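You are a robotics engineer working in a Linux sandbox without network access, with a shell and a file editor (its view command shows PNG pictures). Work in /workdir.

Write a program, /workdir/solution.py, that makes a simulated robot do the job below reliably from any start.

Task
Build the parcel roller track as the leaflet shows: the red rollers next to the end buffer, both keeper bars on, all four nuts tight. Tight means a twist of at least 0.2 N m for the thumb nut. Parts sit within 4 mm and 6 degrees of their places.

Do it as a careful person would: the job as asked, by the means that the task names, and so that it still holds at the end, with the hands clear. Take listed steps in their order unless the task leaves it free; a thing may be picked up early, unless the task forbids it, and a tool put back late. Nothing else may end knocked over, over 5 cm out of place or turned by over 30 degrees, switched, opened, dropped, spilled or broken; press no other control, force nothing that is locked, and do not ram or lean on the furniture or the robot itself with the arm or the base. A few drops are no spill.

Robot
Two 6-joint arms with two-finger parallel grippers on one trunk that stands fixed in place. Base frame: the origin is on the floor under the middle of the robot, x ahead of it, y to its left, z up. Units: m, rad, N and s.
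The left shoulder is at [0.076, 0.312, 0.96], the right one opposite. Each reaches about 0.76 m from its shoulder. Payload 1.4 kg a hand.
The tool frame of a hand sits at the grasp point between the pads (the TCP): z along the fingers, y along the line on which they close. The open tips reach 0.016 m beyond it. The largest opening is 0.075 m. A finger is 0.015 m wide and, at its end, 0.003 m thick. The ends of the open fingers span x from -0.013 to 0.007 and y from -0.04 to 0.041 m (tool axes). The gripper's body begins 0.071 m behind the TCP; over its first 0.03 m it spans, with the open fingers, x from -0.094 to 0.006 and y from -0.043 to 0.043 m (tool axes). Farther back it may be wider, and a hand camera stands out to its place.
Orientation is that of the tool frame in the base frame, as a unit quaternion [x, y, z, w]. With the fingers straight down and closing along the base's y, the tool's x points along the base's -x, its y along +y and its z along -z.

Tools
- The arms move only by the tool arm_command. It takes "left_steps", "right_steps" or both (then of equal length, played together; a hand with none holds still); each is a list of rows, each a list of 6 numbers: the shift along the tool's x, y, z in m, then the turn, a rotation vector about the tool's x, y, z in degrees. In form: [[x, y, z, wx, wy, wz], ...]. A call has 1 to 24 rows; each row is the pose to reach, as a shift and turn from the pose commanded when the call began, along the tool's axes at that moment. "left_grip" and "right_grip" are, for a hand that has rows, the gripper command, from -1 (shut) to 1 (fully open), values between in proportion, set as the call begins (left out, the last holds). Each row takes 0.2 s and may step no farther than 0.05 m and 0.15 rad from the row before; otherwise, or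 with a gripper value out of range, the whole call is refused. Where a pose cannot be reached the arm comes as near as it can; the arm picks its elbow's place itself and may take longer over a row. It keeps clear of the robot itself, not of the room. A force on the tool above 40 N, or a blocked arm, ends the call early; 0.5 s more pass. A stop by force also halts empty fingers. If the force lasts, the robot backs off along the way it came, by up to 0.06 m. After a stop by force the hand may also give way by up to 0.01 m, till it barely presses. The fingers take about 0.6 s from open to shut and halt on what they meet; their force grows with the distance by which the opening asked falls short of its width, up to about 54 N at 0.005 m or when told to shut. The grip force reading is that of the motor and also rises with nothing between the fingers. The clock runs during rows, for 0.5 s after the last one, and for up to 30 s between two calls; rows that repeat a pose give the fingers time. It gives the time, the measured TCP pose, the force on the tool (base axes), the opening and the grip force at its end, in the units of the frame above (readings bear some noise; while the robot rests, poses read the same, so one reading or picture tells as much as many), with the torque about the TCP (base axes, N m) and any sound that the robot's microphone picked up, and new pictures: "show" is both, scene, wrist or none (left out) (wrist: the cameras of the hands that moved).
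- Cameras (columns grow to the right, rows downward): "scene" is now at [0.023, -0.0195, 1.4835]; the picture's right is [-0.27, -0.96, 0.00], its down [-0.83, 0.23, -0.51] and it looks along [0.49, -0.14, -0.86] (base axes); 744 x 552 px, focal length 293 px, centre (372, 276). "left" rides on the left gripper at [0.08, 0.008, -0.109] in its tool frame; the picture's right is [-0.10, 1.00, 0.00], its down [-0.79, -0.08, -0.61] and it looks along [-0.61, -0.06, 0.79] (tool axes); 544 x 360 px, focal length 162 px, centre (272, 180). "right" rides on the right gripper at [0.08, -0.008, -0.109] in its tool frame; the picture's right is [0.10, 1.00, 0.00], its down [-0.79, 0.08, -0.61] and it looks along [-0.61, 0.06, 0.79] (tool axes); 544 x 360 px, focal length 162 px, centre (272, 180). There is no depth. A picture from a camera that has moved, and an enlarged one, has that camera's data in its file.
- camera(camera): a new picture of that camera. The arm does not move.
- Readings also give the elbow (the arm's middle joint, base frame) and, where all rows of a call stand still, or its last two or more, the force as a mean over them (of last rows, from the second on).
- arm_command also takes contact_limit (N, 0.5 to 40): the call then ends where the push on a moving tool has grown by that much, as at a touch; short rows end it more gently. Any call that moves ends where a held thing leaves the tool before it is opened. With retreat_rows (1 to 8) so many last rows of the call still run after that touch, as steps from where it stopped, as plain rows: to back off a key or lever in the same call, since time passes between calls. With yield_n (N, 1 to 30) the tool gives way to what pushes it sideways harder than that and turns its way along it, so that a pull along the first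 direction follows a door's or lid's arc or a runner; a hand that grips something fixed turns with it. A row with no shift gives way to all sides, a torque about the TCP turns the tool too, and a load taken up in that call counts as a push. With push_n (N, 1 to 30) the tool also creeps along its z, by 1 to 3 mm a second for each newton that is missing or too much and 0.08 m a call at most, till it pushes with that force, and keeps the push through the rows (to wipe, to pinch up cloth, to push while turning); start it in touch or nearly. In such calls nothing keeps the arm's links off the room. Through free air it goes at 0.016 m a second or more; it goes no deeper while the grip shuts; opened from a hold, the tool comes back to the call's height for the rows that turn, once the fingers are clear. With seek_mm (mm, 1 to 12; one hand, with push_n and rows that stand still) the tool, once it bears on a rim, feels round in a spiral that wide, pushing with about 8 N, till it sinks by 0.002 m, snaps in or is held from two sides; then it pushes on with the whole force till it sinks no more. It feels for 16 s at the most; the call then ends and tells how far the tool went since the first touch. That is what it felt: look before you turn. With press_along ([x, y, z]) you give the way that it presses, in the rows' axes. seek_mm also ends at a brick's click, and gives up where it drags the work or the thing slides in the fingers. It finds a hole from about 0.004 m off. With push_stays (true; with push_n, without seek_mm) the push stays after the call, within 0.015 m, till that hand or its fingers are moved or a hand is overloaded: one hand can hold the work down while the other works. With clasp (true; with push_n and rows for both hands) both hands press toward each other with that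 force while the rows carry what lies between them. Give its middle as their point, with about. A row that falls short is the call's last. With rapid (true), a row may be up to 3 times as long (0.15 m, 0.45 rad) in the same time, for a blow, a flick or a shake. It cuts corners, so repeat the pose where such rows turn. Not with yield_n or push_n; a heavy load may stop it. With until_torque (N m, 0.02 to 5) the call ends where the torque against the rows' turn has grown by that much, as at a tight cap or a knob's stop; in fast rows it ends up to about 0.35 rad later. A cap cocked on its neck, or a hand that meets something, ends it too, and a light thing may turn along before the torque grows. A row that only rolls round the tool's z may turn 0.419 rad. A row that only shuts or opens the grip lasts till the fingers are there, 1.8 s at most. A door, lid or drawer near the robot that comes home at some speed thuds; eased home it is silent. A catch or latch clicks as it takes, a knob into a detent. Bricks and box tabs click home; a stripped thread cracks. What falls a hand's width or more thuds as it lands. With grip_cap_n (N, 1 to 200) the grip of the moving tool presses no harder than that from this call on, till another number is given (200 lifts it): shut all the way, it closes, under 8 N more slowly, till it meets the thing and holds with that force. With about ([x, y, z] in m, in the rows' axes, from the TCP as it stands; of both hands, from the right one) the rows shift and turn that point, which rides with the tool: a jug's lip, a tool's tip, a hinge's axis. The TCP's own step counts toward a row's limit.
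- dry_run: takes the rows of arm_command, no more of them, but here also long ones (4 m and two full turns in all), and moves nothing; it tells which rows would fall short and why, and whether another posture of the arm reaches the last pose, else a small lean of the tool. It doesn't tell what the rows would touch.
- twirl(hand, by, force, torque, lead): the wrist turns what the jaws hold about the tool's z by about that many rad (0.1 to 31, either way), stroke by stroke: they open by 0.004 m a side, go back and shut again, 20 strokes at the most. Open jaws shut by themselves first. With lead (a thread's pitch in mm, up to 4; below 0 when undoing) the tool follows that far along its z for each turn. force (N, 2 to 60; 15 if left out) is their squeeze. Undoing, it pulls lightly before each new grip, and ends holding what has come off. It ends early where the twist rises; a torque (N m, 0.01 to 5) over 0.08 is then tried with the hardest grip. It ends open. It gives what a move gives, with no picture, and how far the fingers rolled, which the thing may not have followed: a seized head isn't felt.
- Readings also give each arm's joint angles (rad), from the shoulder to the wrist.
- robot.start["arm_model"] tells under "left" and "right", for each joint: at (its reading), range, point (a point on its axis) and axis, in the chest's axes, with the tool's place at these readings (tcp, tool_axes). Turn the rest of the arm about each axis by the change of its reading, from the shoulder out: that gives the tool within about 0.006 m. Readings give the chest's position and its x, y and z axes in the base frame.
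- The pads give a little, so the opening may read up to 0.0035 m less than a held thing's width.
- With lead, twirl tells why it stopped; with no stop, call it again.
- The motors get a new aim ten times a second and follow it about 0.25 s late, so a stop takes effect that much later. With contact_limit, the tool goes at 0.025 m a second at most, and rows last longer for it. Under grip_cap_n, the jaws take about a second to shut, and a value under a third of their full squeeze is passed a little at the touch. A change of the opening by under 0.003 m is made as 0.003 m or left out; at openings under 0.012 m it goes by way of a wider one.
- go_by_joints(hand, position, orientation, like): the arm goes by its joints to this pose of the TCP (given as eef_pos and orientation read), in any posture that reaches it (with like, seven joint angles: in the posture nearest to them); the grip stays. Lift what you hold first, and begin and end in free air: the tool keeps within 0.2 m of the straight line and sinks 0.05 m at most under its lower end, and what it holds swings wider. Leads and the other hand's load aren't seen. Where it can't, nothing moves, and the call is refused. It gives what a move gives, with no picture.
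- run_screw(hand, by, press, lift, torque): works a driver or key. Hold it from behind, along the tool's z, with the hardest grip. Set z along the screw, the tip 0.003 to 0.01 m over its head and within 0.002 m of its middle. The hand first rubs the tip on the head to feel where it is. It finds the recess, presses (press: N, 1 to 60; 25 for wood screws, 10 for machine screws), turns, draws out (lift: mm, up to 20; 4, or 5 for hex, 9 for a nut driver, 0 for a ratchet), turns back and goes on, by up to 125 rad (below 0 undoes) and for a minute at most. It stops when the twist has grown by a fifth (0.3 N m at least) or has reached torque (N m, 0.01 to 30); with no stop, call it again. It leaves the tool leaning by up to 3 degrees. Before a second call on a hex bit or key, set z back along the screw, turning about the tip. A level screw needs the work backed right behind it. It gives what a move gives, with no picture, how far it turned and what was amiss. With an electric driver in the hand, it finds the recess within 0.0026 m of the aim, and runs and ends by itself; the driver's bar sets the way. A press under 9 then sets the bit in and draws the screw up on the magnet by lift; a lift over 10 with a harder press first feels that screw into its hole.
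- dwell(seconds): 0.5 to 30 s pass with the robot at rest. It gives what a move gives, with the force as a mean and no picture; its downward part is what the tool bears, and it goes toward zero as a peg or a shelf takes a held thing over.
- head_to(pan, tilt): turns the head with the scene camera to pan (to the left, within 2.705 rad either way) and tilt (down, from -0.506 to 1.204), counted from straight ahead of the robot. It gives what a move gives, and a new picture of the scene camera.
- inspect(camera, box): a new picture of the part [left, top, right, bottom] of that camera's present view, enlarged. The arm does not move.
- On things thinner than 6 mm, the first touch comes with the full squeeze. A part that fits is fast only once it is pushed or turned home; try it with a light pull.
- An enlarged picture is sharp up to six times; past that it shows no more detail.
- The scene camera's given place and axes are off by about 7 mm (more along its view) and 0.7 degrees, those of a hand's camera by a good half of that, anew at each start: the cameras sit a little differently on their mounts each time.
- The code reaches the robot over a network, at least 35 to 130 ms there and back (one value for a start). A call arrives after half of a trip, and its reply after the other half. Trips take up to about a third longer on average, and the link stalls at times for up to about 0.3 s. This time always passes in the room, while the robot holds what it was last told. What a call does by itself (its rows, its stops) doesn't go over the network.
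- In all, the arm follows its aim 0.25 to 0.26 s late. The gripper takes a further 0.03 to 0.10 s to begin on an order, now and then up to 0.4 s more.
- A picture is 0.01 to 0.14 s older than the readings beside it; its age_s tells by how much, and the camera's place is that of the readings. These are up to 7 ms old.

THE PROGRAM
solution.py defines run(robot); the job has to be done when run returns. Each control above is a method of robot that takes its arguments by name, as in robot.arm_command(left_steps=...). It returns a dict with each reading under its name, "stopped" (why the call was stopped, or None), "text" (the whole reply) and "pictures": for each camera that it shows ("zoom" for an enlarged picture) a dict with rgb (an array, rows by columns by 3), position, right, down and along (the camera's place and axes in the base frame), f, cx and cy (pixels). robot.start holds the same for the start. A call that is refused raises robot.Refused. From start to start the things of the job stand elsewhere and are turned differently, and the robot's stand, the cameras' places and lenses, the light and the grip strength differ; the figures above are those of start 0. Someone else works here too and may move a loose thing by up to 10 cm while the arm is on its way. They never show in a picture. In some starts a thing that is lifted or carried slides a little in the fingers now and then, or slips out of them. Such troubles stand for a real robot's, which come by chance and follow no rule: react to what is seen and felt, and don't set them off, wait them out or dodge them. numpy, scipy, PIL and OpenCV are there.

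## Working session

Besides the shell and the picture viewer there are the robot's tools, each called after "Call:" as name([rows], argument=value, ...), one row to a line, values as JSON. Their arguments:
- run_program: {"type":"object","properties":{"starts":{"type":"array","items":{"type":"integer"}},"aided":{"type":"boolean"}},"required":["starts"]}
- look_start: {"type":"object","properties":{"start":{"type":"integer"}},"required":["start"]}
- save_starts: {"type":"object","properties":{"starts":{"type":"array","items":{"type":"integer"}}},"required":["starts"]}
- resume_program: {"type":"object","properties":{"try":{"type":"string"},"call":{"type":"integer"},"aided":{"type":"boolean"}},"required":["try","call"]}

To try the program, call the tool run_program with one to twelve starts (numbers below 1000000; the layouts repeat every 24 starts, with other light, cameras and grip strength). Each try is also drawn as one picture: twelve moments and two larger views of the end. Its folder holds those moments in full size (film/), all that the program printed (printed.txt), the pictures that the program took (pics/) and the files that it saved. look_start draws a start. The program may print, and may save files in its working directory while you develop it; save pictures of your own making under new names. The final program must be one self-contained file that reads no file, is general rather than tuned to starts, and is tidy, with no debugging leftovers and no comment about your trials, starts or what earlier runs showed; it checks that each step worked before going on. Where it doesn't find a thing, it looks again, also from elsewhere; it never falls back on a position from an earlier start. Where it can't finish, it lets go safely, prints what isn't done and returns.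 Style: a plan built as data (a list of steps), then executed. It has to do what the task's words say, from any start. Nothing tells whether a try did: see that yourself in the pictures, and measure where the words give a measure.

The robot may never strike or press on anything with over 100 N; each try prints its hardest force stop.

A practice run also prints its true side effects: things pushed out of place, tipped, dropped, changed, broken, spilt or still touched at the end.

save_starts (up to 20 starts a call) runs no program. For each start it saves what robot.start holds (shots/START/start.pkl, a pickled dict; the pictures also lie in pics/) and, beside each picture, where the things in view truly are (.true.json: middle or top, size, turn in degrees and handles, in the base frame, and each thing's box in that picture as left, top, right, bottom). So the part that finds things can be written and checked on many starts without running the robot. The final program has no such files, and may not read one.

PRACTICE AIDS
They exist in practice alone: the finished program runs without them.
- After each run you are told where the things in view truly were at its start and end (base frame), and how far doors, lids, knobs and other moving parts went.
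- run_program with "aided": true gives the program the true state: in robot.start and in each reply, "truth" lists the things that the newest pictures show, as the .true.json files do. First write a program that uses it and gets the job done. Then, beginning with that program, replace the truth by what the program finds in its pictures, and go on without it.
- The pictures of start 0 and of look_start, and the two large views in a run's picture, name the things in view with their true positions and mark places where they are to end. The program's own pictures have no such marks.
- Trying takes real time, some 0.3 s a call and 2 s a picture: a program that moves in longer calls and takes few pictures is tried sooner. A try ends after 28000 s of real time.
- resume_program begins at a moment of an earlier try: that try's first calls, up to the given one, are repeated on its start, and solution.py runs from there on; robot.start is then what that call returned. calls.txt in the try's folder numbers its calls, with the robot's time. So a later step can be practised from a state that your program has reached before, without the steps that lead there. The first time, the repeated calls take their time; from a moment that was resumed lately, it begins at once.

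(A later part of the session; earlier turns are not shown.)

```bash
cd /workdir/dev; ls; wc -l p*.py; cat mk.sh; cat p8_moves.py
```

```text
an1.pkl
an1.py
an2.py
base0.py
builds
cal1.py
cal2.pkl
cal2.py
cal3.py
cal4.pkl
cal4.py
col.py
colours.pkl
dry.py
e0.py
e1.py
e10.py
e11.py
e12.py
e13.py
e14.py
e15.py
e16.py
e17.py
e18.py
e2.py
e3.py
e4.py
e5.py
e6.py
e7.py
e8.py
e9.py
e_tmp.py
ed.py
kin0.py
lib.py
looks.py
looks_all.pkl
mk.sh
models0.py
mont.py
old
p1_geom.py
p2_shape.py
p3_parts.py
p4_see.py
p5_arm.py
p6_robot.py
p7_scene.py
p8_moves.py
p9_job.py
pa_run.py
reg.py
replay.py
rp.py
sim.py
states
t_a.py
t_att.py
t_b.py
t_c.py
t_cal.py
t_cal2.py
t_cal3.py
t_d.py
t_e.py
t_f.py
t_fall.py
t_fr.py
t_g.py
t_h.py
t_i.py
t_j.py
t_k.py
t_kal.py
t_kal2.py
t_l.py
t_lash.py
t_lash2.py
t_lash3.py
t_lash4.py
t_m.py
t_n.py
t_o.py
t_p.py
t_plan.py
t_q.py
t_r.py
t_rob.py
t_rob2.py
t_survey.py
t_x.py
t_y.py
tr.sh
worlds.pkl
x0.py
x1.py
    76 p1_geom.py
   160 p2_shape.py
   112 p3_parts.py
   265 p4_see.py
    60 p5_arm.py
   180 p6_robot.py
   466 p7_scene.py
   270 p8_moves.py
   551 p9_job.py
    47 pa_run.py
  2187 total
#!/bin/bash
# mk.sh [experiment.py [state.pkl]]: builds ../solution.py
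cd /workdir/dev
if [ -n "$1" ]; then cat p[0-9a]_*.py x0.py $1 > ../solution.py; else cat p[0-9a]_*.py > ../solution.py; fi
if [ -n "$2" ]; then python3 -c "
import base64,zlib
print('RESUME=%r'%base64.b64encode(zlib.compress(open('$2','rb').read())).decode())" >> ../solution.py; fi
python3 -c "import ast;ast.parse(open('/workdir/solution.py').read())"
mkdir -p builds; cp ../solution.py builds/after_$(ls ../runs | cut -c1-3 | sort | tail -1).py


# ---------------------------------------------------------------- moves among the parts

EMPTY = 0.004       # an opening that none of the parts leaves


def unstopped(reason):
    if reason:
        raise Trouble(f"a move was {reason}")


def way_out(T):
    """The steepest way up in which the pads slide along what is between them."""
    return unit(EZ - T[:3, 1] * T[2, 1])


class Worker:
    """Reaching, taking and letting go, each checked by the readings or a picture."""

    CARRY = 0.115       # height of the TCP over the table on the way

    def __init__(self, robot):
        self.body = Body(robot)
        self.scene = Scene(self.body)
        self.hands = self.body.hands

    def held(self, hand):
        return next((part for part in self.scene.parts if hand in part.grips), None)

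    def nearest_hand(self, point):
        return min(self.hands, key=lambda hand: length(hand.chain.base - point))

    def lifted(self, T, height=CARRY):
        return shifted(T, EZ * max(0.0, self.scene.table.p[2] + height - T[2, 3]))

    def aloft(self, hand, T):
        """T raised until the hand and its load pass over all the parts."""
        part = self.held(hand)
        hang = T[2, 3] - apply(T @ inv(part.grips[hand]), part.shape.points)[:, 2].min() if part else 0
        return self.lifted(T, max(self.CARRY, self.CARRY - 0.023 + hang))

    def clearance(self, T, opening, but=()):
        """How far a hand at T stays from the table and the parts."""
        skin = apply(T, hand_skin(opening))
        berth = np.r_[np.zeros(len(skin) - len(GRIPPER_SKIN)), np.full(len(GRIPPER_SKIN), 6 * MM)]
        room = (skin[:, 2] - berth).min() - self.scene.table.p[2]
        for part in self.scene.parts:
            if part not in but and not part.grips:
                points = apply(inv(part.T), skin)
                near = np.all((points > part.shape.low - 0.012) & (points < part.shape.high + 0.012), 1)
                room = min(room, (part.shape.distance(points[near]) - berth[near]).min(initial=1))
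        return room

    def ease(self, hand, T, opening, but=()):
        """How easy it is to work at T: 0 with room all round, less as reach or clearance get tight, or None."""
        reach = min(hand.room(T), hand.room(self.lifted(T)) + 0.004)
        clear = self.clearance(T, opening, but) if reach > 0.006 else 0
        if clear < 0.5 * MM:
            return None
        return 4 * min(0, reach / 0.03 - 1) + 4 * min(0, clear / (4 * MM) - 1)

    def move(self, ways, **options):
        """Takes the hands through lists of true poses."""
        unstopped(self.body.move({hand: [hand.reading_for(T) for T in way] for hand, way in ways.items()}, **options))

    def travel(self, goals, **options):
        """Up, across and down to the goals. Hands that have none get out of the way first."""
        def across(hand, T):
            path = hand.path(*(hand.reading_for(self.aloft(hand, end)) for end in (hand.T, T)))
            shares = np.linspace(0, 1, 5 if self.held(hand) else 2)
            return [self.aloft(hand, hand.truly(path(share))) for share in shares]

        self.park([hand for hand in self.hands if hand not in goals])
        self.move({hand: across(hand, T) + [T] for hand, T in goals.items()}, **options)
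        for hand in goals:
            if not hand.aim_known or length(gap(hand.aim, hand.read)[:3]) > 0.012:
                hand.aim, hand.aim_known = hand.read, True

    def park(self, hands):
        homes = {hand: pose((0.25, 0.47 * hand.outward, self.scene.table.p[2] + 0.25),
                            tool_turn(0.5 * hand.outward, 0.2)) for hand in hands}
        homes = {hand: T for hand, T in homes.items() if length(gap(hand.T, T) * (1, 1, 1, 0.1, 0.1, 0.1)) > 0.04}
        if homes:
            self.move({hand: [self.lifted(hand.T), self.lifted(shifted(hand.T, -0.04 * EX), 0.15), T]
                       for hand, T in homes.items()}, speed=0.22)

    def step_to(self, goals, speed=0.05, **options):
        """Moves the aims by what the hands lack to their goals."""
        ways = {hand: [nudged(hand.aim, hand.lack(T))] for hand, T in goals.items()}
        unstopped(self.body.move(ways, speed=speed, **options))

    def settle(self, goals, within, tries=4):
        """Corrects until the hands are at their goals, within the given shifts and turns in the base's axes."""
        for _ in range(tries):
            off = {hand: T for hand, T in goals.items() if np.any(np.abs(gap(hand.T, T)) > within)}
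            if not off:
                return True
            self.step_to(off)
        return False

    def grip(self, hands, opening):
        self.body.play({hand: [hand.aim] for hand in hands}, opening=opening)

    def see(self, hands, *parts, zoom_on=None):
        """Looks with the hands' cameras, and makes sure that the parts are where they were thought to be."""
        self.scene.look(hands, zoom_on, parts)
        for part in parts:
            witnesses = [part] + [bar for bar in self.scene.all("bar") if bar.parent is part and bar.sought > 50]
            if any(hand.opening < EMPTY for hand in part.grips):
                raise Trouble(f"the {part.kind} has slipped out of the fingers")
            if part.shape and max(witness.share for witness in witnesses) < (0.35 if part.grips else 0.5):
                if part.kind in ROLLERS and not part.grips:
                    self.scene.remove(part)
                raise Trouble(f"the {part.kind} is not where it was ({part.seen} of {part.sought} edge points)")

    def take(self, part, grasps, opening, width, hover, askew=0.0):
        """Takes a part; grasps gives each hand's pose in the part's axes. Askew, it may stay that much wider."""
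        hands = list(grasps)

        def goals(back=0.0):
            return {hand: shifted(part.T @ G, back * way_out(part.T @ G)) for hand, G in grasps.items()}

        if not all(hand.calibrated for hand in hands):
            self.travel({hand: self.lifted(T) for hand, T in goals(hover).items()}, opening=opening)
            self.see(hands, part)
            self.move({hand: [T] for hand, T in goals(hover).items()})
        else:
            self.travel(goals(hover), opening=opening)
        self.see(hands, part)
        self.settle(goals(hover), doubt((2, 2, 6), 1.5), 2)
        self.step_to(goals())
        self.settle(goals(), doubt((2.5, 2.5, 2), 1.5), 3)
        if any(length(hand.p - T[:3, 3]) > 6 * MM for hand, T in goals().items()):
            raise Trouble(f"the fingers do not get down round the {part.kind}")
        self.grip(hands, 0)
        if any(not width - 5 * MM < hand.opening < width + askew + 3 * MM for hand in hands):
            raise Trouble(f"the fingers did not shut on the {part.kind}")
        part.origin, part.seat, part.fallen = (part.parent, part.local), None, False
        part.put(part.T, hands[0])
        part.hold(hands)
        for hand, G in part.grips.items():
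            G[:3, 3] += G[:3, 1] * (G[:3, 1] @ (grasps[hand] - G)[:3, 3])
        part.follow()

    def goals(self, part, holder, seat, height):
        """The hands' poses that have the part which they grip at a height over its seat."""
        return {hand: shifted(holder.T @ seat @ G, EZ * height) for hand, G in part.grips.items()}

    def bring_over(self, part, holder, seat, height):
        hands = list(part.grips)
        self.move({hand: [shifted(hand.T, 0.03 * EZ)] for hand in hands}, speed=0.08)
        self.travel(self.goals(part, holder, seat, height))
        self.see(hands, part, holder)

    def misses(self, part, seat):
        """How far the hands are from holding the part in its seat on the frame: sideways and upward."""
        misses = np.array([hand.p - T[:3, 3] for hand, T in self.goals(part, self.scene.frame, seat, 0.0).items()])
        return np.linalg.norm(misses[:, :2], axis=1).max(), misses[:, 2].max()

    def onto_pins(self, part, seat, depth):
        """Lowers a part until its holes have caught the studs or pins, whose tips it meets that high over its seat.

        A single camera is least sure along its line of sight, so later tries aim a little nearer and farther.
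        """
        frame, hands = self.scene.frame, list(part.grips)

        def lower(height):
            self.step_to(self.goals(part, frame, aim, depth + height))
            return self.misses(part, aim)

        self.bring_over(part, frame, seat, depth + 0.016)
        sight = unit(hands[0].camera.T[:3, 2] * (1, 1, 0)) @ frame.T[:3, :3] * (len(hands) == 1)
        for attempt, aside in enumerate((0, 0, 0, 2, -2, 0, 3.5, -3.5, 0, 0)):
            aim = shifted(seat, sight * aside * MM)
            lower(0.008)
            self.see(hands, part, frame, zoom_on=part)
            if lower(0.003)[0] < (1.5 + attempt / 4) * MM:
                sunk = depth - lower(-0.008)[1]
                if sunk > 0.0055 or sunk > 0.001 and depth - lower(-0.009)[1] > 0.0055:
                    part.origin = None
                    return
            self.move({hand: [T] for hand, T in self.goals(part, frame, aim, depth + 0.02).items()}, speed=0.05)
        raise Trouble(f"the {part.kind} does not go onto its pins")

    def slide_down(self, part, seat):
        """Works a part down its pins, level and with a shake. Where it catches, it is eased up and shaken wider."""
        hands, rows = list(part.grips), np.arange(1, 25)
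        shake = np.c_[11 * np.sin(rows * 2 * np.pi / 5), 9 * np.sin(rows * 2 * np.pi / 8), 0 * rows] * MM
        shake *= np.minimum(1, (24 - rows) / 4)[:, None]
        height, caught = self.misses(part, seat)[1], False
        for _ in range(14):
            sink, width = (0.008, 1.0) if caught else (0.012, 0.4)
            goals = self.goals(part, self.scene.frame, seat, max(-0.003, height - sink))
            steps = {hand: gap(hand.read, hand.reading_for(T)) for hand, T in goals.items()}
            unstopped(self.body.play({hand: [shifted(nudged(hand.aim, step * min(1, k / 14)), width * v)
                                             for k, v in zip(rows, shake)] for hand, step in steps.items()}))
            before, height = height, self.misses(part, seat)[1]
            if height < 0.003:
                return
            caught = height > 0.012 or before - height < 0.003
            if before - height < 0.003:
                self.move({hand: [shifted(hand.T, 0.004 * EZ)] for hand in hands}, speed=0.05)
                height = self.misses(part, seat)[1]
        raise Trouble(f"the {part.kind} sticks on its pins")

    def set_down(self, part, holder, place):
        """Lays a part on the table, on the rollers or into a roller's slot."""
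        self.bring_over(part, holder, place, 0.028)
        self.settle(self.goals(part, holder, place, 0.028), doubt((2, 2, 8), 1), 2)
        self.step_to(self.goals(part, holder, place, 0.012))
        self.settle(self.goals(part, holder, place, 0.012), doubt((1.5, 1, 3), 0.6), 3)
        self.step_to(self.goals(part, holder, place, -0.003))
        self.let_go(part, holder, place)

    def let_go(self, part, holder, place=None, back=0.04):
        """Opens the fingers and draws them back. The part is then at the place, or else where they held it."""
        hands = list(part.grips)
        part.follow()
        part.put(part.T if place is None else holder.T @ place, holder)
        part.hold([])
        self.grip(hands, hands[0].last_open)
        self.withdraw(hands, back)

    def withdraw(self, hands, back):
        self.move({hand: [shifted(hand.T, back * way_out(hand.T))] for hand in hands}, speed=0.08)

    def free_place(self, part, allowed=lambda spot: True, R=None):
        """The nearest free place on the table where the hands can stand the part that they hold: flat, or tilted as R."""
        scene, R = self.scene, turn(EZ * yaw_of(part.T)) if R is None else R
        height = -(part.shape.points @ R[2]).min()
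        spots = apply(scene.table.T, SPOTS[::2, ::2].reshape(-1, 3))
        spots = sorted(spots[scene.room_at(spots) > 0.035], key=lambda spot: length(spot - part.p))
        for spot, eighth in product(filter(allowed, spots), (0, 1, -1, 2, -2, 3, -3, 4)):
            place = flat_pose([*spot[:2], height], eighth * np.pi / 4) @ pose(R=R)
            if scene.room_at(apply(place, part.shape.points[::10])).min() > 0.02:
                eases = [self.ease(hand, T, hand.last_open) for hand, T in self.goals(part, scene.table, place, 0.0).items()]
                if None not in eases and min(eases) > -1.5:
                    return place
        raise Trouble(f"there is no free place for the {part.kind}")

    def put_back(self, part):
        """Lays a part where it came from, or on a free place if that is out of reach."""
        holder, place = part.origin
        if any(hand.room(T) < 0.006 for hand, T in self.goals(part, holder, place, 0.028).items()):
            holder, place = self.scene.table, self.free_place(part)
        self.set_down(part, holder, place)

    def lower_to_touch(self, hands):
        for hand in hands:
            lowest = self.scene.table.p[2] + 0.02
            self.body.move({hand: [shifted(hand.read, EZ * min(0.0, lowest - hand.p[2]))]}, contact_limit=8)

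    def free_hands(self):
        """Puts down what the hands still hold, and opens and lifts them."""
        for part in [part for part in self.scene.parts if part.grips]:
            holding = [hand for hand in part.grips if hand.opening > EMPTY]
            try:
                if len(holding) == len(part.grips):
                    self.put_back(part) if part.origin else self.let_go(part, self.scene.frame)
            except Trouble as trouble:
                print(f"  while putting the {part.kind} down: {trouble}")
            if part.grips:
                self.lower_to_touch([hand for hand in part.grips if hand.opening > EMPTY])
                self.grip(list(part.grips), holding[0].last_open if holding else Hand.WIDEST / 2)
                self.scene.remove(part)
        for hand in self.hands:
            if hand.p[2] < self.scene.table.p[2] + self.CARRY - 0.01 or hand.opening < EMPTY:
                self.grip([hand], hand.last_open)
                self.withdraw([hand], 0.04)
```

```bash
cd /workdir/dev; cat p9_job.py pa_run.py
```

```text
# ---------------------------------------------------------------- the steps of the job

ROLLER_WIDTH, ROLLER_OPENING = 0.0282, 0.039
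AXLE_WIDTH, AXLE_OPENING = 0.008, 0.017
BAR_WIDTH, BAR_OPENING = 0.016, 0.027
NUT_WIDTH, NUT_OPENING = 0.0266, 0.04
BUFFER_WIDTH, BUFFER_OPENING = 0.022, 0.04
PITCH = 0.001
TWIST = 0.42        # N m beyond the arm's own friction: twice what the leaflet asks
BAR_LEANS = (0, 10, 20, 25, 30, 35)
NUT_LEANS, NUT_YAWS = (10, 20, 30, 35), np.arange(-135, 136, 15) * DEG
TURNING_LEANS = np.linspace(-38, 38, 11) * DEG
BUFFER_LEANS = (0, 10, -10, 20, -20)
BUFFER_SEATS = [BUFFER_SEAT @ flat_pose((0, 0, 0), yaw) for yaw in (0, np.pi)]
LOOKOUTS = ((0.4, 0.48, 0), (0.54, 0.25, -90), (0.48, 0.3, 90))     # x, y and yaw of the left hand; the right one mirrors


def bar_grasp(hand, T, lean):
    """The grasp by the hole on the hand's side of a bar that lies at T, with the camera beyond the bar's end."""
    end = hand.outward * np.sign(T[1, 0])
    return pose(np.array([end * (BAR_HOLE + lean / 8), 0, 12]) * MM, tool_turn(np.pi * (end > 0), lean * DEG))


def nut_grasp(p, yaw, lean):
    """The hand's pose round an upright nut whose middle is at p."""
    return flat_pose(p, yaw) @ pose(np.array([-lean / 6, 0, 13.5]) * MM, tool_turn(0, lean * DEG))


def buffer_grasp(side, tip, lean, along):
    """A grasp across the buffer's thickness with the fingers tipped towards its +x, and the opening that it needs."""
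    if tip < 0:
        G, opening = buffer_grasp(side, -tip, lean, along)
        return flat_pose((0, 0, 0), np.pi) @ G, opening
    tilt, gap_mm = turn(-EY * tip * DEG), 9
    cos, _, sin = across = tilt @ EX
    R = tilt @ tool_turn(side * np.pi / 2, lean * DEG)
    lowest = -20 + (gap_mm + 3) * sin + 6 * abs(np.sin(lean * DEG))
    near_tip = np.array([-11, along, max(lowest, 25 - (30 + 22 * sin) / cos)])
    width = ((11, 0, 25) - near_tip) @ across
    return pose((near_tip + across * width / 2 - 16 * R[:, 2]) * MM, R), (width + 2 * gap_mm) * MM


def one_of(parts, name):
    if not parts:
        raise Trouble(f"no loose {name} is in sight")
    return parts[0]


def standing_out(part, seat):
    """How far the part's highest corner is above where it is with the part in its seat."""
    corners = np.array(list(product(*zip(part.shape.low, part.shape.high))))
    return apply(part.local, corners)[:, 2].max() - apply(seat, corners)[:, 2].max()


class Job(Worker):
    """The steps. Each starts from what the scene shows, so it can be tried again, and does nothing if it is done."""

    def __init__(self, robot):
        super().__init__(robot)
        self.tight = set()

    def survey(self):
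        """Surveys the table, and seeks what is missing with the hands' cameras. What is at a new place may have fallen."""
        scene = self.scene
        known = [(part.kind, part.p) for part in scene.parts if not part.fallen]
        self.park(self.hands)
        scene.survey()
        for (x, y, yaw), hand in product(LOOKOUTS, self.hands):
            T = pose((x, y * hand.outward, scene.table.p[2] + 0.14), tool_turn(yaw * hand.outward * DEG))
            if scene.missing() and hand.room(T) > 0.01:
                self.travel({hand: T})
                scene.find_missing(scene.look([hand])[0], list(scene.parts))
        for part in self.loose_nuts() + scene.all(*ROLLERS):
            if known and all(kind != part.kind or length(part.p - p) > 0.008 for kind, p in known):
                part.put(part.T, scene.table)
                part.seat, part.fallen = None, True

    def examine(self, part):
        """Has a close look at how a part lies. Tells whether it is there at all."""
        sighting = Thing(part.kind, part.T)
        view = self.nut_hold(self.hands, NUT_LEANS, [Thing(part.kind, self.lifted(part.T))])
        if view:
            _, hand, _, T = view
            self.travel({hand: T}, opening=NUT_OPENING)
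            self.scene.look([hand], part if part.kind == "nut" else None, [part])
            if part.share < 0.5:
                self.scene.remove(part)
                self.scene.mistaken.append(sighting)
                return False
            self.scene.sort_in(part)
        return True

    def find_parts(self):
        """Finds all parts, and stands fallen nuts upright again."""
        self.scene.mistaken = []
        for _ in range(8):
            self.survey()
            if all(self.examine(part) for part in self.scene.all("nut", *ROLLERS) if part.fallen):
                nut = next((nut for nut in self.loose_nuts() if nut.fallen), None)
                if not nut:
                    return
                self.turn_over(nut)
        raise Trouble("a fallen part cannot be made out or stood upright")

    def check(self):
        self.find_parts()
        scene = self.scene
        kinds = ["steel"] * 6 + ["red"] * 2 + ["bar"] * 2 + ["nut"] * 4 + ["buffer"]
        parts = [scene.at(scene.frame, seat) for seat in ROLLER_SEATS + BAR_SEATS + NUT_SEATS + [BUFFER_SEAT]]
        wrong = [kind for kind, part in zip(kinds, parts) if not part or part.kind != kind]
        if wrong:
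            raise Trouble(f"not seen in place: {', '.join(wrong)}")

    def roller_move(self, hand, roller, holder, seat, start=None):
        """The easiest way for a hand to move a roller into a seat: (ease, grasp, seat as turned for it), or None."""
        start = roller.T if start is None else start
        toward = np.sign(start[:3, 1] @ (hand.chain.base - start[:3, 3]))
        target = holder.T @ seat
        target = target @ flat_pose((0, 0, 0), np.pi * (np.sign(target[:3, 1] @ (hand.chain.base - target[:3, 3])) != toward))
        best = None
        for height, offset, lean in product((6, 11, 15) if roller.seat is None else (6,), (0, 15, 30), (20, 10, 0, 30, 37)):
            ease = -abs(lean - 15) / 25 - offset / 20 - (height - 6) / 4
            if best and ease <= best[0]:
                continue
            G = pose(np.array([0, toward * offset, height]) * MM, tool_turn(-toward * np.pi / 2, lean * DEG))
            pick = self.easiest_spin(hand, start, G, roller)
            place = pick and self.easiest_spin(hand, target, G, roller)
            if place and (not best or ease + pick[0] + place[0] > best[0]):
                best = ease + pick[0] + place[0], pick[1] @ G, inv(holder.T) @ target @ place[1] @ inv(pick[1])
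        return best

    def easiest_spin(self, hand, T, G, roller):
        """A roller may be held from any side: the easiest turn of the grasp G about its axis."""
        best = None
        for angle in (0, 10, -10, 20, -20, 30, -30):
            if not best or -abs(angle) / 15 > best[0]:
                spin = pose(R=turn(EY * angle * DEG))
                ease = self.ease(hand, T @ spin @ G, ROLLER_OPENING, [roller])
                if ease is not None and (not best or ease - abs(angle) / 15 > best[0]):
                    best = ease - abs(angle) / 15, spin
        return best

    def carry_roller(self, hand, roller, holder, seat, move):
        _, grasp, turned_seat = move
        self.take(roller, {hand: grasp}, ROLLER_OPENING, ROLLER_WIDTH, 0.035)
        self.set_down(roller, holder, turned_seat)
        roller.local = roller.seat = seat
        self.see([hand], roller)

    def drag_clear(self, roller):
        """Drags a fallen roller by its axle to where there is more room round it, and rather towards the arm."""
        holds, way = [], unit(roller.T[:3, 1] * (1, 1, 0))
        for hand, end, flip, lean in product(self.hands, (-1, 1), (-1, 1), (0, 15, 30)):
            camera_side = flip * end * way
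            tips = apply(roller.T, EY * end * 0.078) - 0.006 * EZ
            T = pose(tips, tool_turn(np.arctan2(*-camera_side[1::-1]), flip * lean * DEG)) @ pose(-0.016 * EZ)
            ease = self.ease(hand, T, AXLE_OPENING)
            if ease is not None:
                holds.append((ease - lean / 30, hand, T))
        if holds:
            _, hand, T = max(holds, key=first_of)
            spine = apply(roller.T, np.outer(np.linspace(-0.055, 0.055, 9), EY))
            others = [part for part in self.scene.parts if part is not roller]

            def merit(shift):
                room = min(part.shape.distance(apply(inv(part.T), spine + shift)).min() for part in others)
                return min(room, 0.028) - 0.05 * length(roller.p + shift - hand.chain.base)

            shift = max((turn(EZ * k * np.pi / 4) @ EX * far for k in range(8) for far in (0.008, 0.016, 0.024)), key=merit)
            self.take(roller, {hand: inv(roller.T) @ T}, AXLE_OPENING, AXLE_WIDTH, 0.035)
            self.settle({hand: shifted(hand.T, shift)}, doubt(2, 2))
            self.let_go(roller, self.scene.table)
            roller.fallen = True

    def deliver(self, rollers, holder, seat):
        """Brings one of the rollers into a seat, by way of a free slot of the frame if one hand cannot do it."""
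        scene = self.scene
        for group in rollers:
            options = [(move, hand, roller) for roller in group for hand in self.hands
                       if (move := self.roller_move(hand, roller, holder, seat))]
            if options:
                move, hand, roller = max(options, key=lambda option: option[0][0])
                return self.carry_roller(hand, roller, holder, seat, move)
        options, stops = [], ROLLER_SEATS if holder is scene.frame else ROLLER_SEATS[:6]
        for roller in [roller for group in rollers for roller in group]:
            for stop in (stop for stop in stops if stop is not seat and not scene.at(scene.frame, stop)):
                for first, second in (self.hands, self.hands[::-1]):
                    there = self.roller_move(first, roller, scene.frame, stop)
                    onward = there and self.roller_move(second, roller, holder, seat, scene.frame.T @ stop)
                    if onward:
                        options.append((there[0] + onward[0], first, roller, stop, there))
        if not options:
            if roller.seat is None:
                self.drag_clear(roller)
            raise Trouble("no hand reaches both a roller and its slot")
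        ease, hand, roller, stop, move = max(options, key=first_of)
        self.carry_roller(hand, roller, scene.frame, stop, move)
        self.deliver([[roller]], holder, seat)

    def spare(self, kind):
        """The rollers of a kind to choose from: any that lie astray, or those at the buffer's end and the others."""
        frame = self.scene.frame
        placed = [self.scene.at(frame, seat) for seat in (ROLLER_SEATS[6:] if kind == "red" else ROLLER_SEATS[:6])]
        loose = [roller for roller in self.scene.all(kind) if roller not in placed]
        astray = [roller for roller in loose if roller.parent.kind != "rack"]
        if astray or not loose:
            return [[one_of(astray, kind + " roller")]]
        return [[roller for roller in loose if ((inv(frame.T) @ roller.T)[0, 3] > 0) == end] for end in (True, False)]

    def roller(self, kind, slot):
        frame, seat = self.scene.frame, ROLLER_SEATS[slot]
        if not self.scene.at(frame, seat):
            self.deliver(self.spare(kind), frame, seat)

    def gather_reds(self):
        """Moves the red rollers to the rack at the buffer's end, while there are slots free to hand them over in."""
        scene = self.scene
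        rack = max(scene.all("rack"), key=lambda rack: (inv(scene.frame.T) @ rack.T)[0, 3])
        reds = [roller for roller in scene.all("red") if roller.parent is not rack]
        for roller, seat in zip(reds, [seat for seat in RACK_SEATS if not scene.at(rack, seat)]):
            self.deliver([[roller]], rack, seat)

    def bar_seats(self):
        """The seats of the bars: on the near rail and on the far one."""
        return sorted(BAR_SEATS, key=lambda seat: (self.scene.frame.T @ seat)[0, 3])

    def loose_bars(self):
        """The bars that are not on their studs: a fallen one first, then by their nearness, one on the rollers last."""
        frame = self.scene.frame
        loose = [bar for bar in self.scene.all("bar") if not self.scene.on_studs(bar)]
        return sorted(loose, key=lambda bar: (not bar.fallen, bar.parent is frame, length(bar.p - frame.p)))

    def bar_hold(self, bar, place, tip):
        """The easiest hold by a bar's holes, with the hands tipped about its length, that also serves at the place.

        Gives (ease, the tip as a pose, grasps, opening), or None.
        """
        roll = pose(R=turn(EX * tip * DEG))
        opening = BAR_OPENING + BAR_WIDTH * abs(np.sin(tip * DEG))
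        total, grasps = -abs(tip) / 4, {}
        for hand in self.hands:
            options = []
            for lean in BAR_LEANS:
                G = bar_grasp(hand, bar.T, lean)
                eases = [self.ease(hand, bar.T @ roll @ G, opening, [bar]), self.ease(hand, place @ G, BAR_OPENING, [bar])]
                if None not in eases:
                    options.append((sum(eases) - abs(lean - 20) / 30, roll @ G))
            if not options:
                return None
            ease, grasps[hand] = max(options, key=first_of)
            total += ease
        return total, roll, grasps, opening

    def take_bar(self, bar, *seats):
        """Takes a bar in both hands, for the first of the seats that they reach. Gives that, turned as the bar lies."""
        frame = self.scene.frame
        tips = (0,) if self.scene.on_studs(bar) else (0, 8, -8, 16, -16, 24, -24)
        for seat in seats:
            seat = seat @ flat_pose((0, 0, 0), np.pi * (bar.T[:3, 0] @ frame.T[:3, 0] < 0))
            holds = [hold for tip in tips if (hold := self.bar_hold(bar, frame.T @ seat, tip))]
            if holds:
                break
        else:
            raise Trouble("the hands do not reach a keeper bar or its place")
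        _, roll, grasps, opening = max(holds, key=first_of)
        self.take(bar, grasps, opening, BAR_WIDTH, 0.03, askew=opening - BAR_OPENING)
        bar.put(bar.T @ roll)       # the pads turn it square to themselves
        bar.hold(self.hands)
        for hand in self.hands:
            hand.last_open = BAR_OPENING
        return seat

    def pull_needed(self):
        """How far the frame has to come towards the robot for the hands to work at its far rail."""
        place = self.scene.frame.T @ self.bar_seats()[1] @ pose(EZ * 0.035)
        for pull in np.arange(0, 0.2, 0.005):
            T = shifted(place, -pull * EX)
            if all(max(hand.room(T @ bar_grasp(hand, T, lean)) for lean in BAR_LEANS) > 0.02 for hand in self.hands):
                return pull
        raise Trouble("the frame's far rail cannot be brought within reach")

    def clear_front(self):
        """Makes way for the frame to be pulled: the second bar goes onto the rollers, nuts to the side."""
        scene, frame, pull = self.scene, self.scene.frame, self.pull_needed()
        bars, near = self.loose_bars(), self.bar_seats()[0]

        def berth(points):
            points = np.concatenate([points + (step, 0, 0.01) for step in np.linspace(0, pull, 12)])
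< truncated lines 291-299 >
...            rests = [on_frame(np.mean(STUDS), y * np.sign(near[1, 3]), AXLE_Z + 14.1 + 8) for y in (25, 33, 40)]
                self.set_down(bar, frame, self.take_bar(bar, *rests))
                self.see(self.hands, bar)
        self.move_nuts_aside(lambda point: min(berth(point[None]), from_bars(point)))

    def bar(self, which):
        frame, seat = self.scene.frame, self.bar_seats()[which == "far"]
        bar = self.scene.at(frame, seat)
        if bar and bar.seat is not None:
            return
        if bar:
            seat = self.take_bar(bar, seat)
            bar.origin = None
        else:
            bar = one_of(self.loose_bars(), "keeper bar")
            seat = self.take_bar(bar, seat)
            self.onto_pins(bar, seat, (STUD_TOP - RAIL_TOP) * MM)
        self.slide_down(bar, seat)
        self.let_go(bar, frame, seat)
        self.see(self.hands, bar)
        if standing_out(bar, seat) > 2.5 * MM:
            raise Trouble("a keeper bar is not down on its rail")
        bar.seat = seat

    def pull_frame(self):
        """Draws the frame nearer by the bar on its near studs, until the far studs are within reach."""
        frame, pull = self.scene.frame, self.pull_needed()
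        if pull > 0.005 and not self.scene.at(frame, self.bar_seats()[1]):
            bar = self.scene.at(frame, self.bar_seats()[0])
            seat = self.take_bar(bar, self.bar_seats()[0])
            goals, bar.origin = self.goals(bar, frame, seat, 0.0), None
            for _ in range(25):
                left = {hand: (hand.p - T[:3, 3])[0] + pull + 0.003 for hand, T in goals.items()}
                if max(left.values()) < 0.004:
                    break
                ahead = max(0.0, np.mean(list(left.values())) - 0.015)
                self.step_to({hand: shifted(T, (ahead - pull - 0.003) * EX) for hand, T in goals.items()}, speed=0.04)
            self.body.move({hand: [hand.read] for hand in self.hands}, speed=0.05)
            bar.follow()
            moved = bar.T @ inv(seat)
            frame.put(flat_pose([*moved[:2, 3], frame.p[2]], yaw_of(moved)))
            self.let_go(bar, frame, seat)
            bar.seat = seat
            self.see(self.hands, frame, bar)

    def stroke_range(self, hand, place, lean):
        """The longest run of yaws in which a hand can work at a nut's place: its lowest and its highest."""
        yaws = np.arange(-150, 151, 5) * DEG
        ok = [min(hand.room(nut_grasp(place + EZ * rise, yaw, lean)) for rise in (0, 0.03)) > 0.014 for yaw in yaws]
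        runs = np.flatnonzero(np.diff(np.r_[0, ok, 0])).reshape(-1, 2)
        return yaws[max(runs, key=np.ptp) - (0, 1)] if len(runs) else np.zeros(2)

    def nut_work(self, seat):
        """The hand for a nut's seat, its lean, and the yaws at which its strokes begin and end."""
        place, options = (self.scene.frame.T @ seat)[:3, 3], []
        for hand, lean in product(self.hands, NUT_LEANS):
            yaws, own_end = self.stroke_range(hand, place, lean), hand.outward * (place - self.scene.frame.p)[1] > 0
            options.append((min(np.ptp(yaws) / DEG, 190) - lean / 2 + 30 * own_end, hand, lean, yaws))
        _, hand, lean, yaws = max(options, key=first_of)
        half = min(np.ptp(yaws), np.pi) / 2
        if half < 15 * DEG:
            raise Trouble("a stud is out of reach")
        return hand, lean, yaws.mean() + half, yaws.mean() - half

    def loose_nuts(self):
        return [nut for nut in self.scene.all("nut") if nut.parent is self.scene.table]

    def nut_hold(self, hands, leans, nuts):
        """The easiest way to take one of the upright nuts: (ease, hand, nut, the hand's pose), or None."""
        options = []
        for hand, nut, lean, yaw in product(hands, nuts, leans, NUT_YAWS):
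            T = nut_grasp(nut.p, yaw, lean)
            ease = self.ease(hand, T, NUT_OPENING, [nut])
            if ease is not None:
                options.append((ease - abs(yaw) / 2 - 5 * length(nut.p - hand.chain.base), hand, nut, T))
        return max(options, key=first_of, default=None)

    def take_nut(self, hold):
        if not hold:
            raise Trouble("no hand reaches a nut")
        _, hand, nut, T = hold
        self.take(nut, {hand: inv(nut.T) @ T}, NUT_OPENING, NUT_WIDTH, 0.03)
        return nut

    def move_nut(self, nuts, allowed):
        """Stands one of the nuts on the nearest free spot that is allowed."""
        nut = self.take_nut(self.nut_hold(self.hands, (0, *NUT_LEANS), nuts))
        hands = list(nut.grips)
        self.set_down(nut, self.scene.table, self.free_place(nut, allowed))
        self.see(hands, nut)

    def move_nuts_aside(self, berth):
        """Moves the nuts that stand too near to something; berth tells how far a point is from that."""
        for nut in self.loose_nuts():
            if berth(nut.p) < 0.032:
                self.move_nut([nut], lambda spot: berth(spot) > 0.045)

    def fetch_nut(self, hand, lean):
        """Takes a nut with that lean of the hand. If none stands where it can, one is moved there first."""
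        def handy(spot):
            eases = (self.ease(hand, nut_grasp(spot + 0.009 * EZ, yaw, lean), NUT_OPENING) for yaw in NUT_YAWS)
            return any(ease is not None and ease > -1.5 for ease in eases)

        nuts = self.loose_nuts()
        if one_of(nuts, "thumb nut") and not self.nut_hold([hand], [lean], nuts):
            self.move_nut(nuts, handy)
        return self.take_nut(self.nut_hold([hand], [lean], nuts))

    def turn_over(self, nut):
        """Takes a fallen nut across its axis and sets it down on the table, as nearly upright as the hand can lean."""
        heading = np.arctan2(nut.T[1, 2], nut.T[0, 2])
        yaws = NUT_YAWS if abs(nut.T[2, 2]) > 0.97 else (wrap(heading), wrap(heading + np.pi))
        options = []
        for hand, yaw, lean in product(self.hands, yaws, TURNING_LEANS):
            T = pose(nut.p, tool_turn(yaw, lean)) @ pose(-0.013 * EZ)
            ease = self.ease(hand, T, NUT_OPENING, [nut])
            if ease is not None:
                ends = [tool_turn(np.copysign(np.pi / 2, yaw), end) @ (inv(T) @ nut.T)[:3, :3] for end in TURNING_LEANS]
                R = max(ends, key=lambda end: end[2, 2])
                options.append((ease - np.arccos(min(R[2, 2], 1)) / (8 * DEG) - abs(lean), hand, nut, T, R))
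        *hold, R = max(options, key=first_of, default=[None])
        self.take_nut(hold)
        place = self.free_place(nut, lambda spot: self.scene.room_at(spot[None])[0] > 0.05, R)
        self.set_down(nut, self.scene.table, place)
        nut.fallen = True

    def nut(self, index):
        frame, seat = self.scene.frame, NUT_SEATS[index]
        nut = self.scene.at(frame, seat)
        if nut and index in self.tight:
            return
        self.tight.discard(index)
        hand, lean, begin, end = self.nut_work(seat)
        if nut:
            self.travel({hand: nut_grasp(nut.p + 0.03 * EZ, (begin + end) / 2, lean)}, opening=NUT_OPENING)
        else:
            nut = self.fetch_nut(hand, lean)
            spin = (begin + end) / 2 - yaw_of(frame.T @ seat @ nut.grips[hand] @ pose(R=DOWN))
            self.onto_pins(nut, seat @ flat_pose((0, 0, 0), spin), (STUD_TOP - RAIL_TOP - 16) * MM)
            self.let_go(nut, frame, back=0.002)
            nut.local, nut.seat = shifted(seat, EZ * (nut.local - seat)[2, 3]), seat
        self.screw_down(hand, nut, seat, lean, begin, end)
        self.tight.add(index)
        self.withdraw([hand], 0.035)

    def screw_down(self, hand, nut, seat, lean, begin, end):
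        """Turns a nut, half a stroke and then stroke by stroke, until it sits on the bar and stands a firm twist."""
        def yaw():
            return yaw_of(hand.T @ pose(R=DOWN))

        def arc(last, rise):
            angles = np.linspace(yaw(), last, int(abs(last - yaw()) / 0.27) + 2)[1:]
            return [hand.reading_for(nut_grasp(nut.p + rise * EZ, angle, lean)) for angle in angles]

        def height():
            return (nut.local - seat)[2, 3]

        free, turned, snug = [0.1], 0.0, False
        for stroke in range(80):
            if stroke < 2 or stroke % 4 == 0 or snug:
                self.see([hand], nut, zoom_on=nut if snug else None)
            first = begin if stroke else (begin + end) / 2
            self.settle({hand: nut_grasp(nut.p, first, lean)}, doubt((2.5, 2.5, 1.5), 2), 3)
            start = hand.aim
            self.grip([hand], 0)
            if abs(hand.opening - NUT_WIDTH) > 0.004:
                raise Trouble("the fingers did not shut on the nut")
            tight = snug and self.twist(hand, nut, np.median(free) + TWIST)
            snug = not tight and bool(self.body.move({hand: arc(end, -0.001)}, until_torque=0.2))
            free += [] if snug else [hand.torque[2]]
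            self.grip([hand], NUT_OPENING)
            if tight:
                return
            turned += first - yaw()
            sunk = np.clip(PITCH * (first - yaw()) / (2 * np.pi), 0, max(height(), 0))
            nut.local = shifted(nut.local, -sunk * EZ)
            if turned > 2 * np.pi * 10:
                break
            if stroke < 1:
                self.see([hand], nut)
            way_back = arc(begin, 0.002)
            self.body.move({hand: way_back[:-1] + [shifted(start, -sunk * EZ)] if stroke else way_back})
        raise Trouble("a nut does not get tight")

    def twist(self, hand, nut, torque):
        """Turns a nut on in small steps. Tells whether the twist reached that torque."""
        for _ in range(7):
            centre = apply(hand.aim @ inv(hand.T), nut.p)
            self.body.play({hand: [pose(centre, turn(-EZ * 5 * DEG)) @ pose(-centre) @ hand.aim]})
            if hand.torque[2] > torque:
                return True
        return False

    def buffer_hold(self, buffer, leans, to_seat):
        """The easiest way to take the standing buffer: (ease, hand, grasp, opening, tip), or None."""
        best = None
        for tip, lean, along, side, hand in product(range(0, 60, 4), leans, (0, -15, 15), (-1, 1), self.hands):
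            base = -tip / 8 - abs(lean) / 12 - abs(along) / 25
            if best and base <= best[0]:
                continue
            tip *= np.sign(buffer.T[:3, 0] @ (buffer.p - hand.chain.base))
            G, opening = buffer_grasp(side, tip, lean, along)
            T, upright = buffer.T @ G, pose(R=turn(EY * tip * DEG)) @ G
            ease = self.ease(hand, T, opening, [buffer])
            way_in = (shifted(T, back * way_out(T)) for back in (0.012, 0.025, 0.037, 0.05))
            if ease is None or any(self.ease(hand, step, opening, [buffer]) is None for step in way_in):
                continue
            if to_seat:
                ends = [self.ease(hand, self.scene.frame.T @ seat @ upright, BUFFER_OPENING, [buffer]) for seat in BUFFER_SEATS]
                ease += max((end for end in ends if end is not None), default=-np.inf)
            if base + ease > (best[0] if best else -np.inf):
                best = base + ease, hand, G, opening, tip
        return best

    def take_buffer(self, buffer, hold):
        """Takes the buffer, with the fingers tipped as far as the reach needs. The pads then turn it towards their plane."""
        if not hold:
            raise Trouble("no hand reaches the end buffer")
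        _, hand, G, opening, tip = hold
        self.take(buffer, {hand: G}, opening, BUFFER_WIDTH, 0.05, askew=opening - BUFFER_OPENING)
        way = np.sign(tip) or 1
        rest = way * np.clip((hand.opening + 0.001 - BUFFER_WIDTH) / 0.02, 0, abs(tip) * DEG)
        edge, across = np.array([11 * way, 0, 25]) * MM, way * turn(-EY * tip * DEG) @ EX
        onto_pad = across * (hand.opening / 2 - across @ (edge - buffer.grips[hand][:3, 3]))
        buffer.put(buffer.T @ pose(edge + onto_pad, turn(EY * (rest - tip * DEG))) @ pose(-edge))
        buffer.hold([hand])
        hand.last_open = BUFFER_OPENING
        self.withdraw([hand], 0.05)
        self.see([hand], buffer, zoom_on=buffer)
        return hand

    def fetch_buffer(self, buffer):
        """Takes the buffer in a grip that suits its pins. If it stands too far off for that, brings it nearer first."""
        hold = self.buffer_hold(buffer, BUFFER_LEANS, True)
        if not hold:
            hand = self.take_buffer(buffer, self.buffer_hold(buffer, (*BUFFER_LEANS, 35, -35, 50), False))
            base = self.nearest_hand((self.scene.frame.T @ BUFFER_SEAT)[:3, 3]).chain.base
            place = self.free_place(buffer, lambda spot: length((spot - base)[:2]) < 0.48)
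            self.set_down(buffer, self.scene.table, place)
            self.see([hand], buffer)
            hold = self.buffer_hold(buffer, BUFFER_LEANS, True)
        return self.take_buffer(buffer, hold)

    def buffer(self):
        frame = self.scene.frame
        if not self.scene.at(frame, BUFFER_SEAT):
            buffer = one_of(self.scene.all("buffer"), "end buffer")
            hand = self.fetch_buffer(buffer)
            seat = max(BUFFER_SEATS, key=lambda seat: hand.room(frame.T @ seat @ buffer.grips[hand]))
            self.onto_pins(buffer, seat, (PIN_TOP - TIE_TOP) * MM)
            self.slide_down(buffer, seat)
            self.let_go(buffer, frame, seat, 0.045)
            self.see([hand], buffer, zoom_on=buffer)


# ---------------------------------------------------------------- the plan

PLAN = [
    ("find the parts", Job.find_parts),
    ("steel roller into slot 6", Job.roller, "steel", 5),
    ("red rollers to the buffer's end", Job.gather_reds),
    *[(f"steel roller into slot {slot + 1}", Job.roller, "steel", slot) for slot in (3, 4, 2, 1, 0)],
    *[(f"red roller into slot {slot + 1}", Job.roller, "red", slot) for slot in (6, 7)],
    ("clear the table before the frame", Job.clear_front),
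    ("near keeper bar", Job.bar, "near"),
    ("draw the frame within reach", Job.pull_frame),
    ("far keeper bar", Job.bar, "far"),
    *[(f"thumb nut {index + 1} on and tight", Job.nut, index) for index in range(4)],
    ("end buffer", Job.buffer),
    ("check the track", Job.check),
]
TRIES = 6


def carry_out(job, name, step, *arguments):
    """Tries a step, after trouble again with free hands and a new survey. Tells whether it is done."""
    for attempt in range(TRIES):
        try:
            if attempt:
                job.free_hands()
                job.find_parts()
            step(job, *arguments)
            return True
        except (Trouble, job.body.robot.Refused) as trouble:
            print(f"{name}: {trouble}")
    return False


def work(job):
    for number, entry in enumerate(PLAN):
        if not carry_out(job, *entry):
            job.free_hands()
            job.park(job.hands)
            print("Not done:", "; ".join(name for name, *_ in PLAN[number:]))
            return
    print("The track is built.")


def run(robot):
    work(Job(robot))
```

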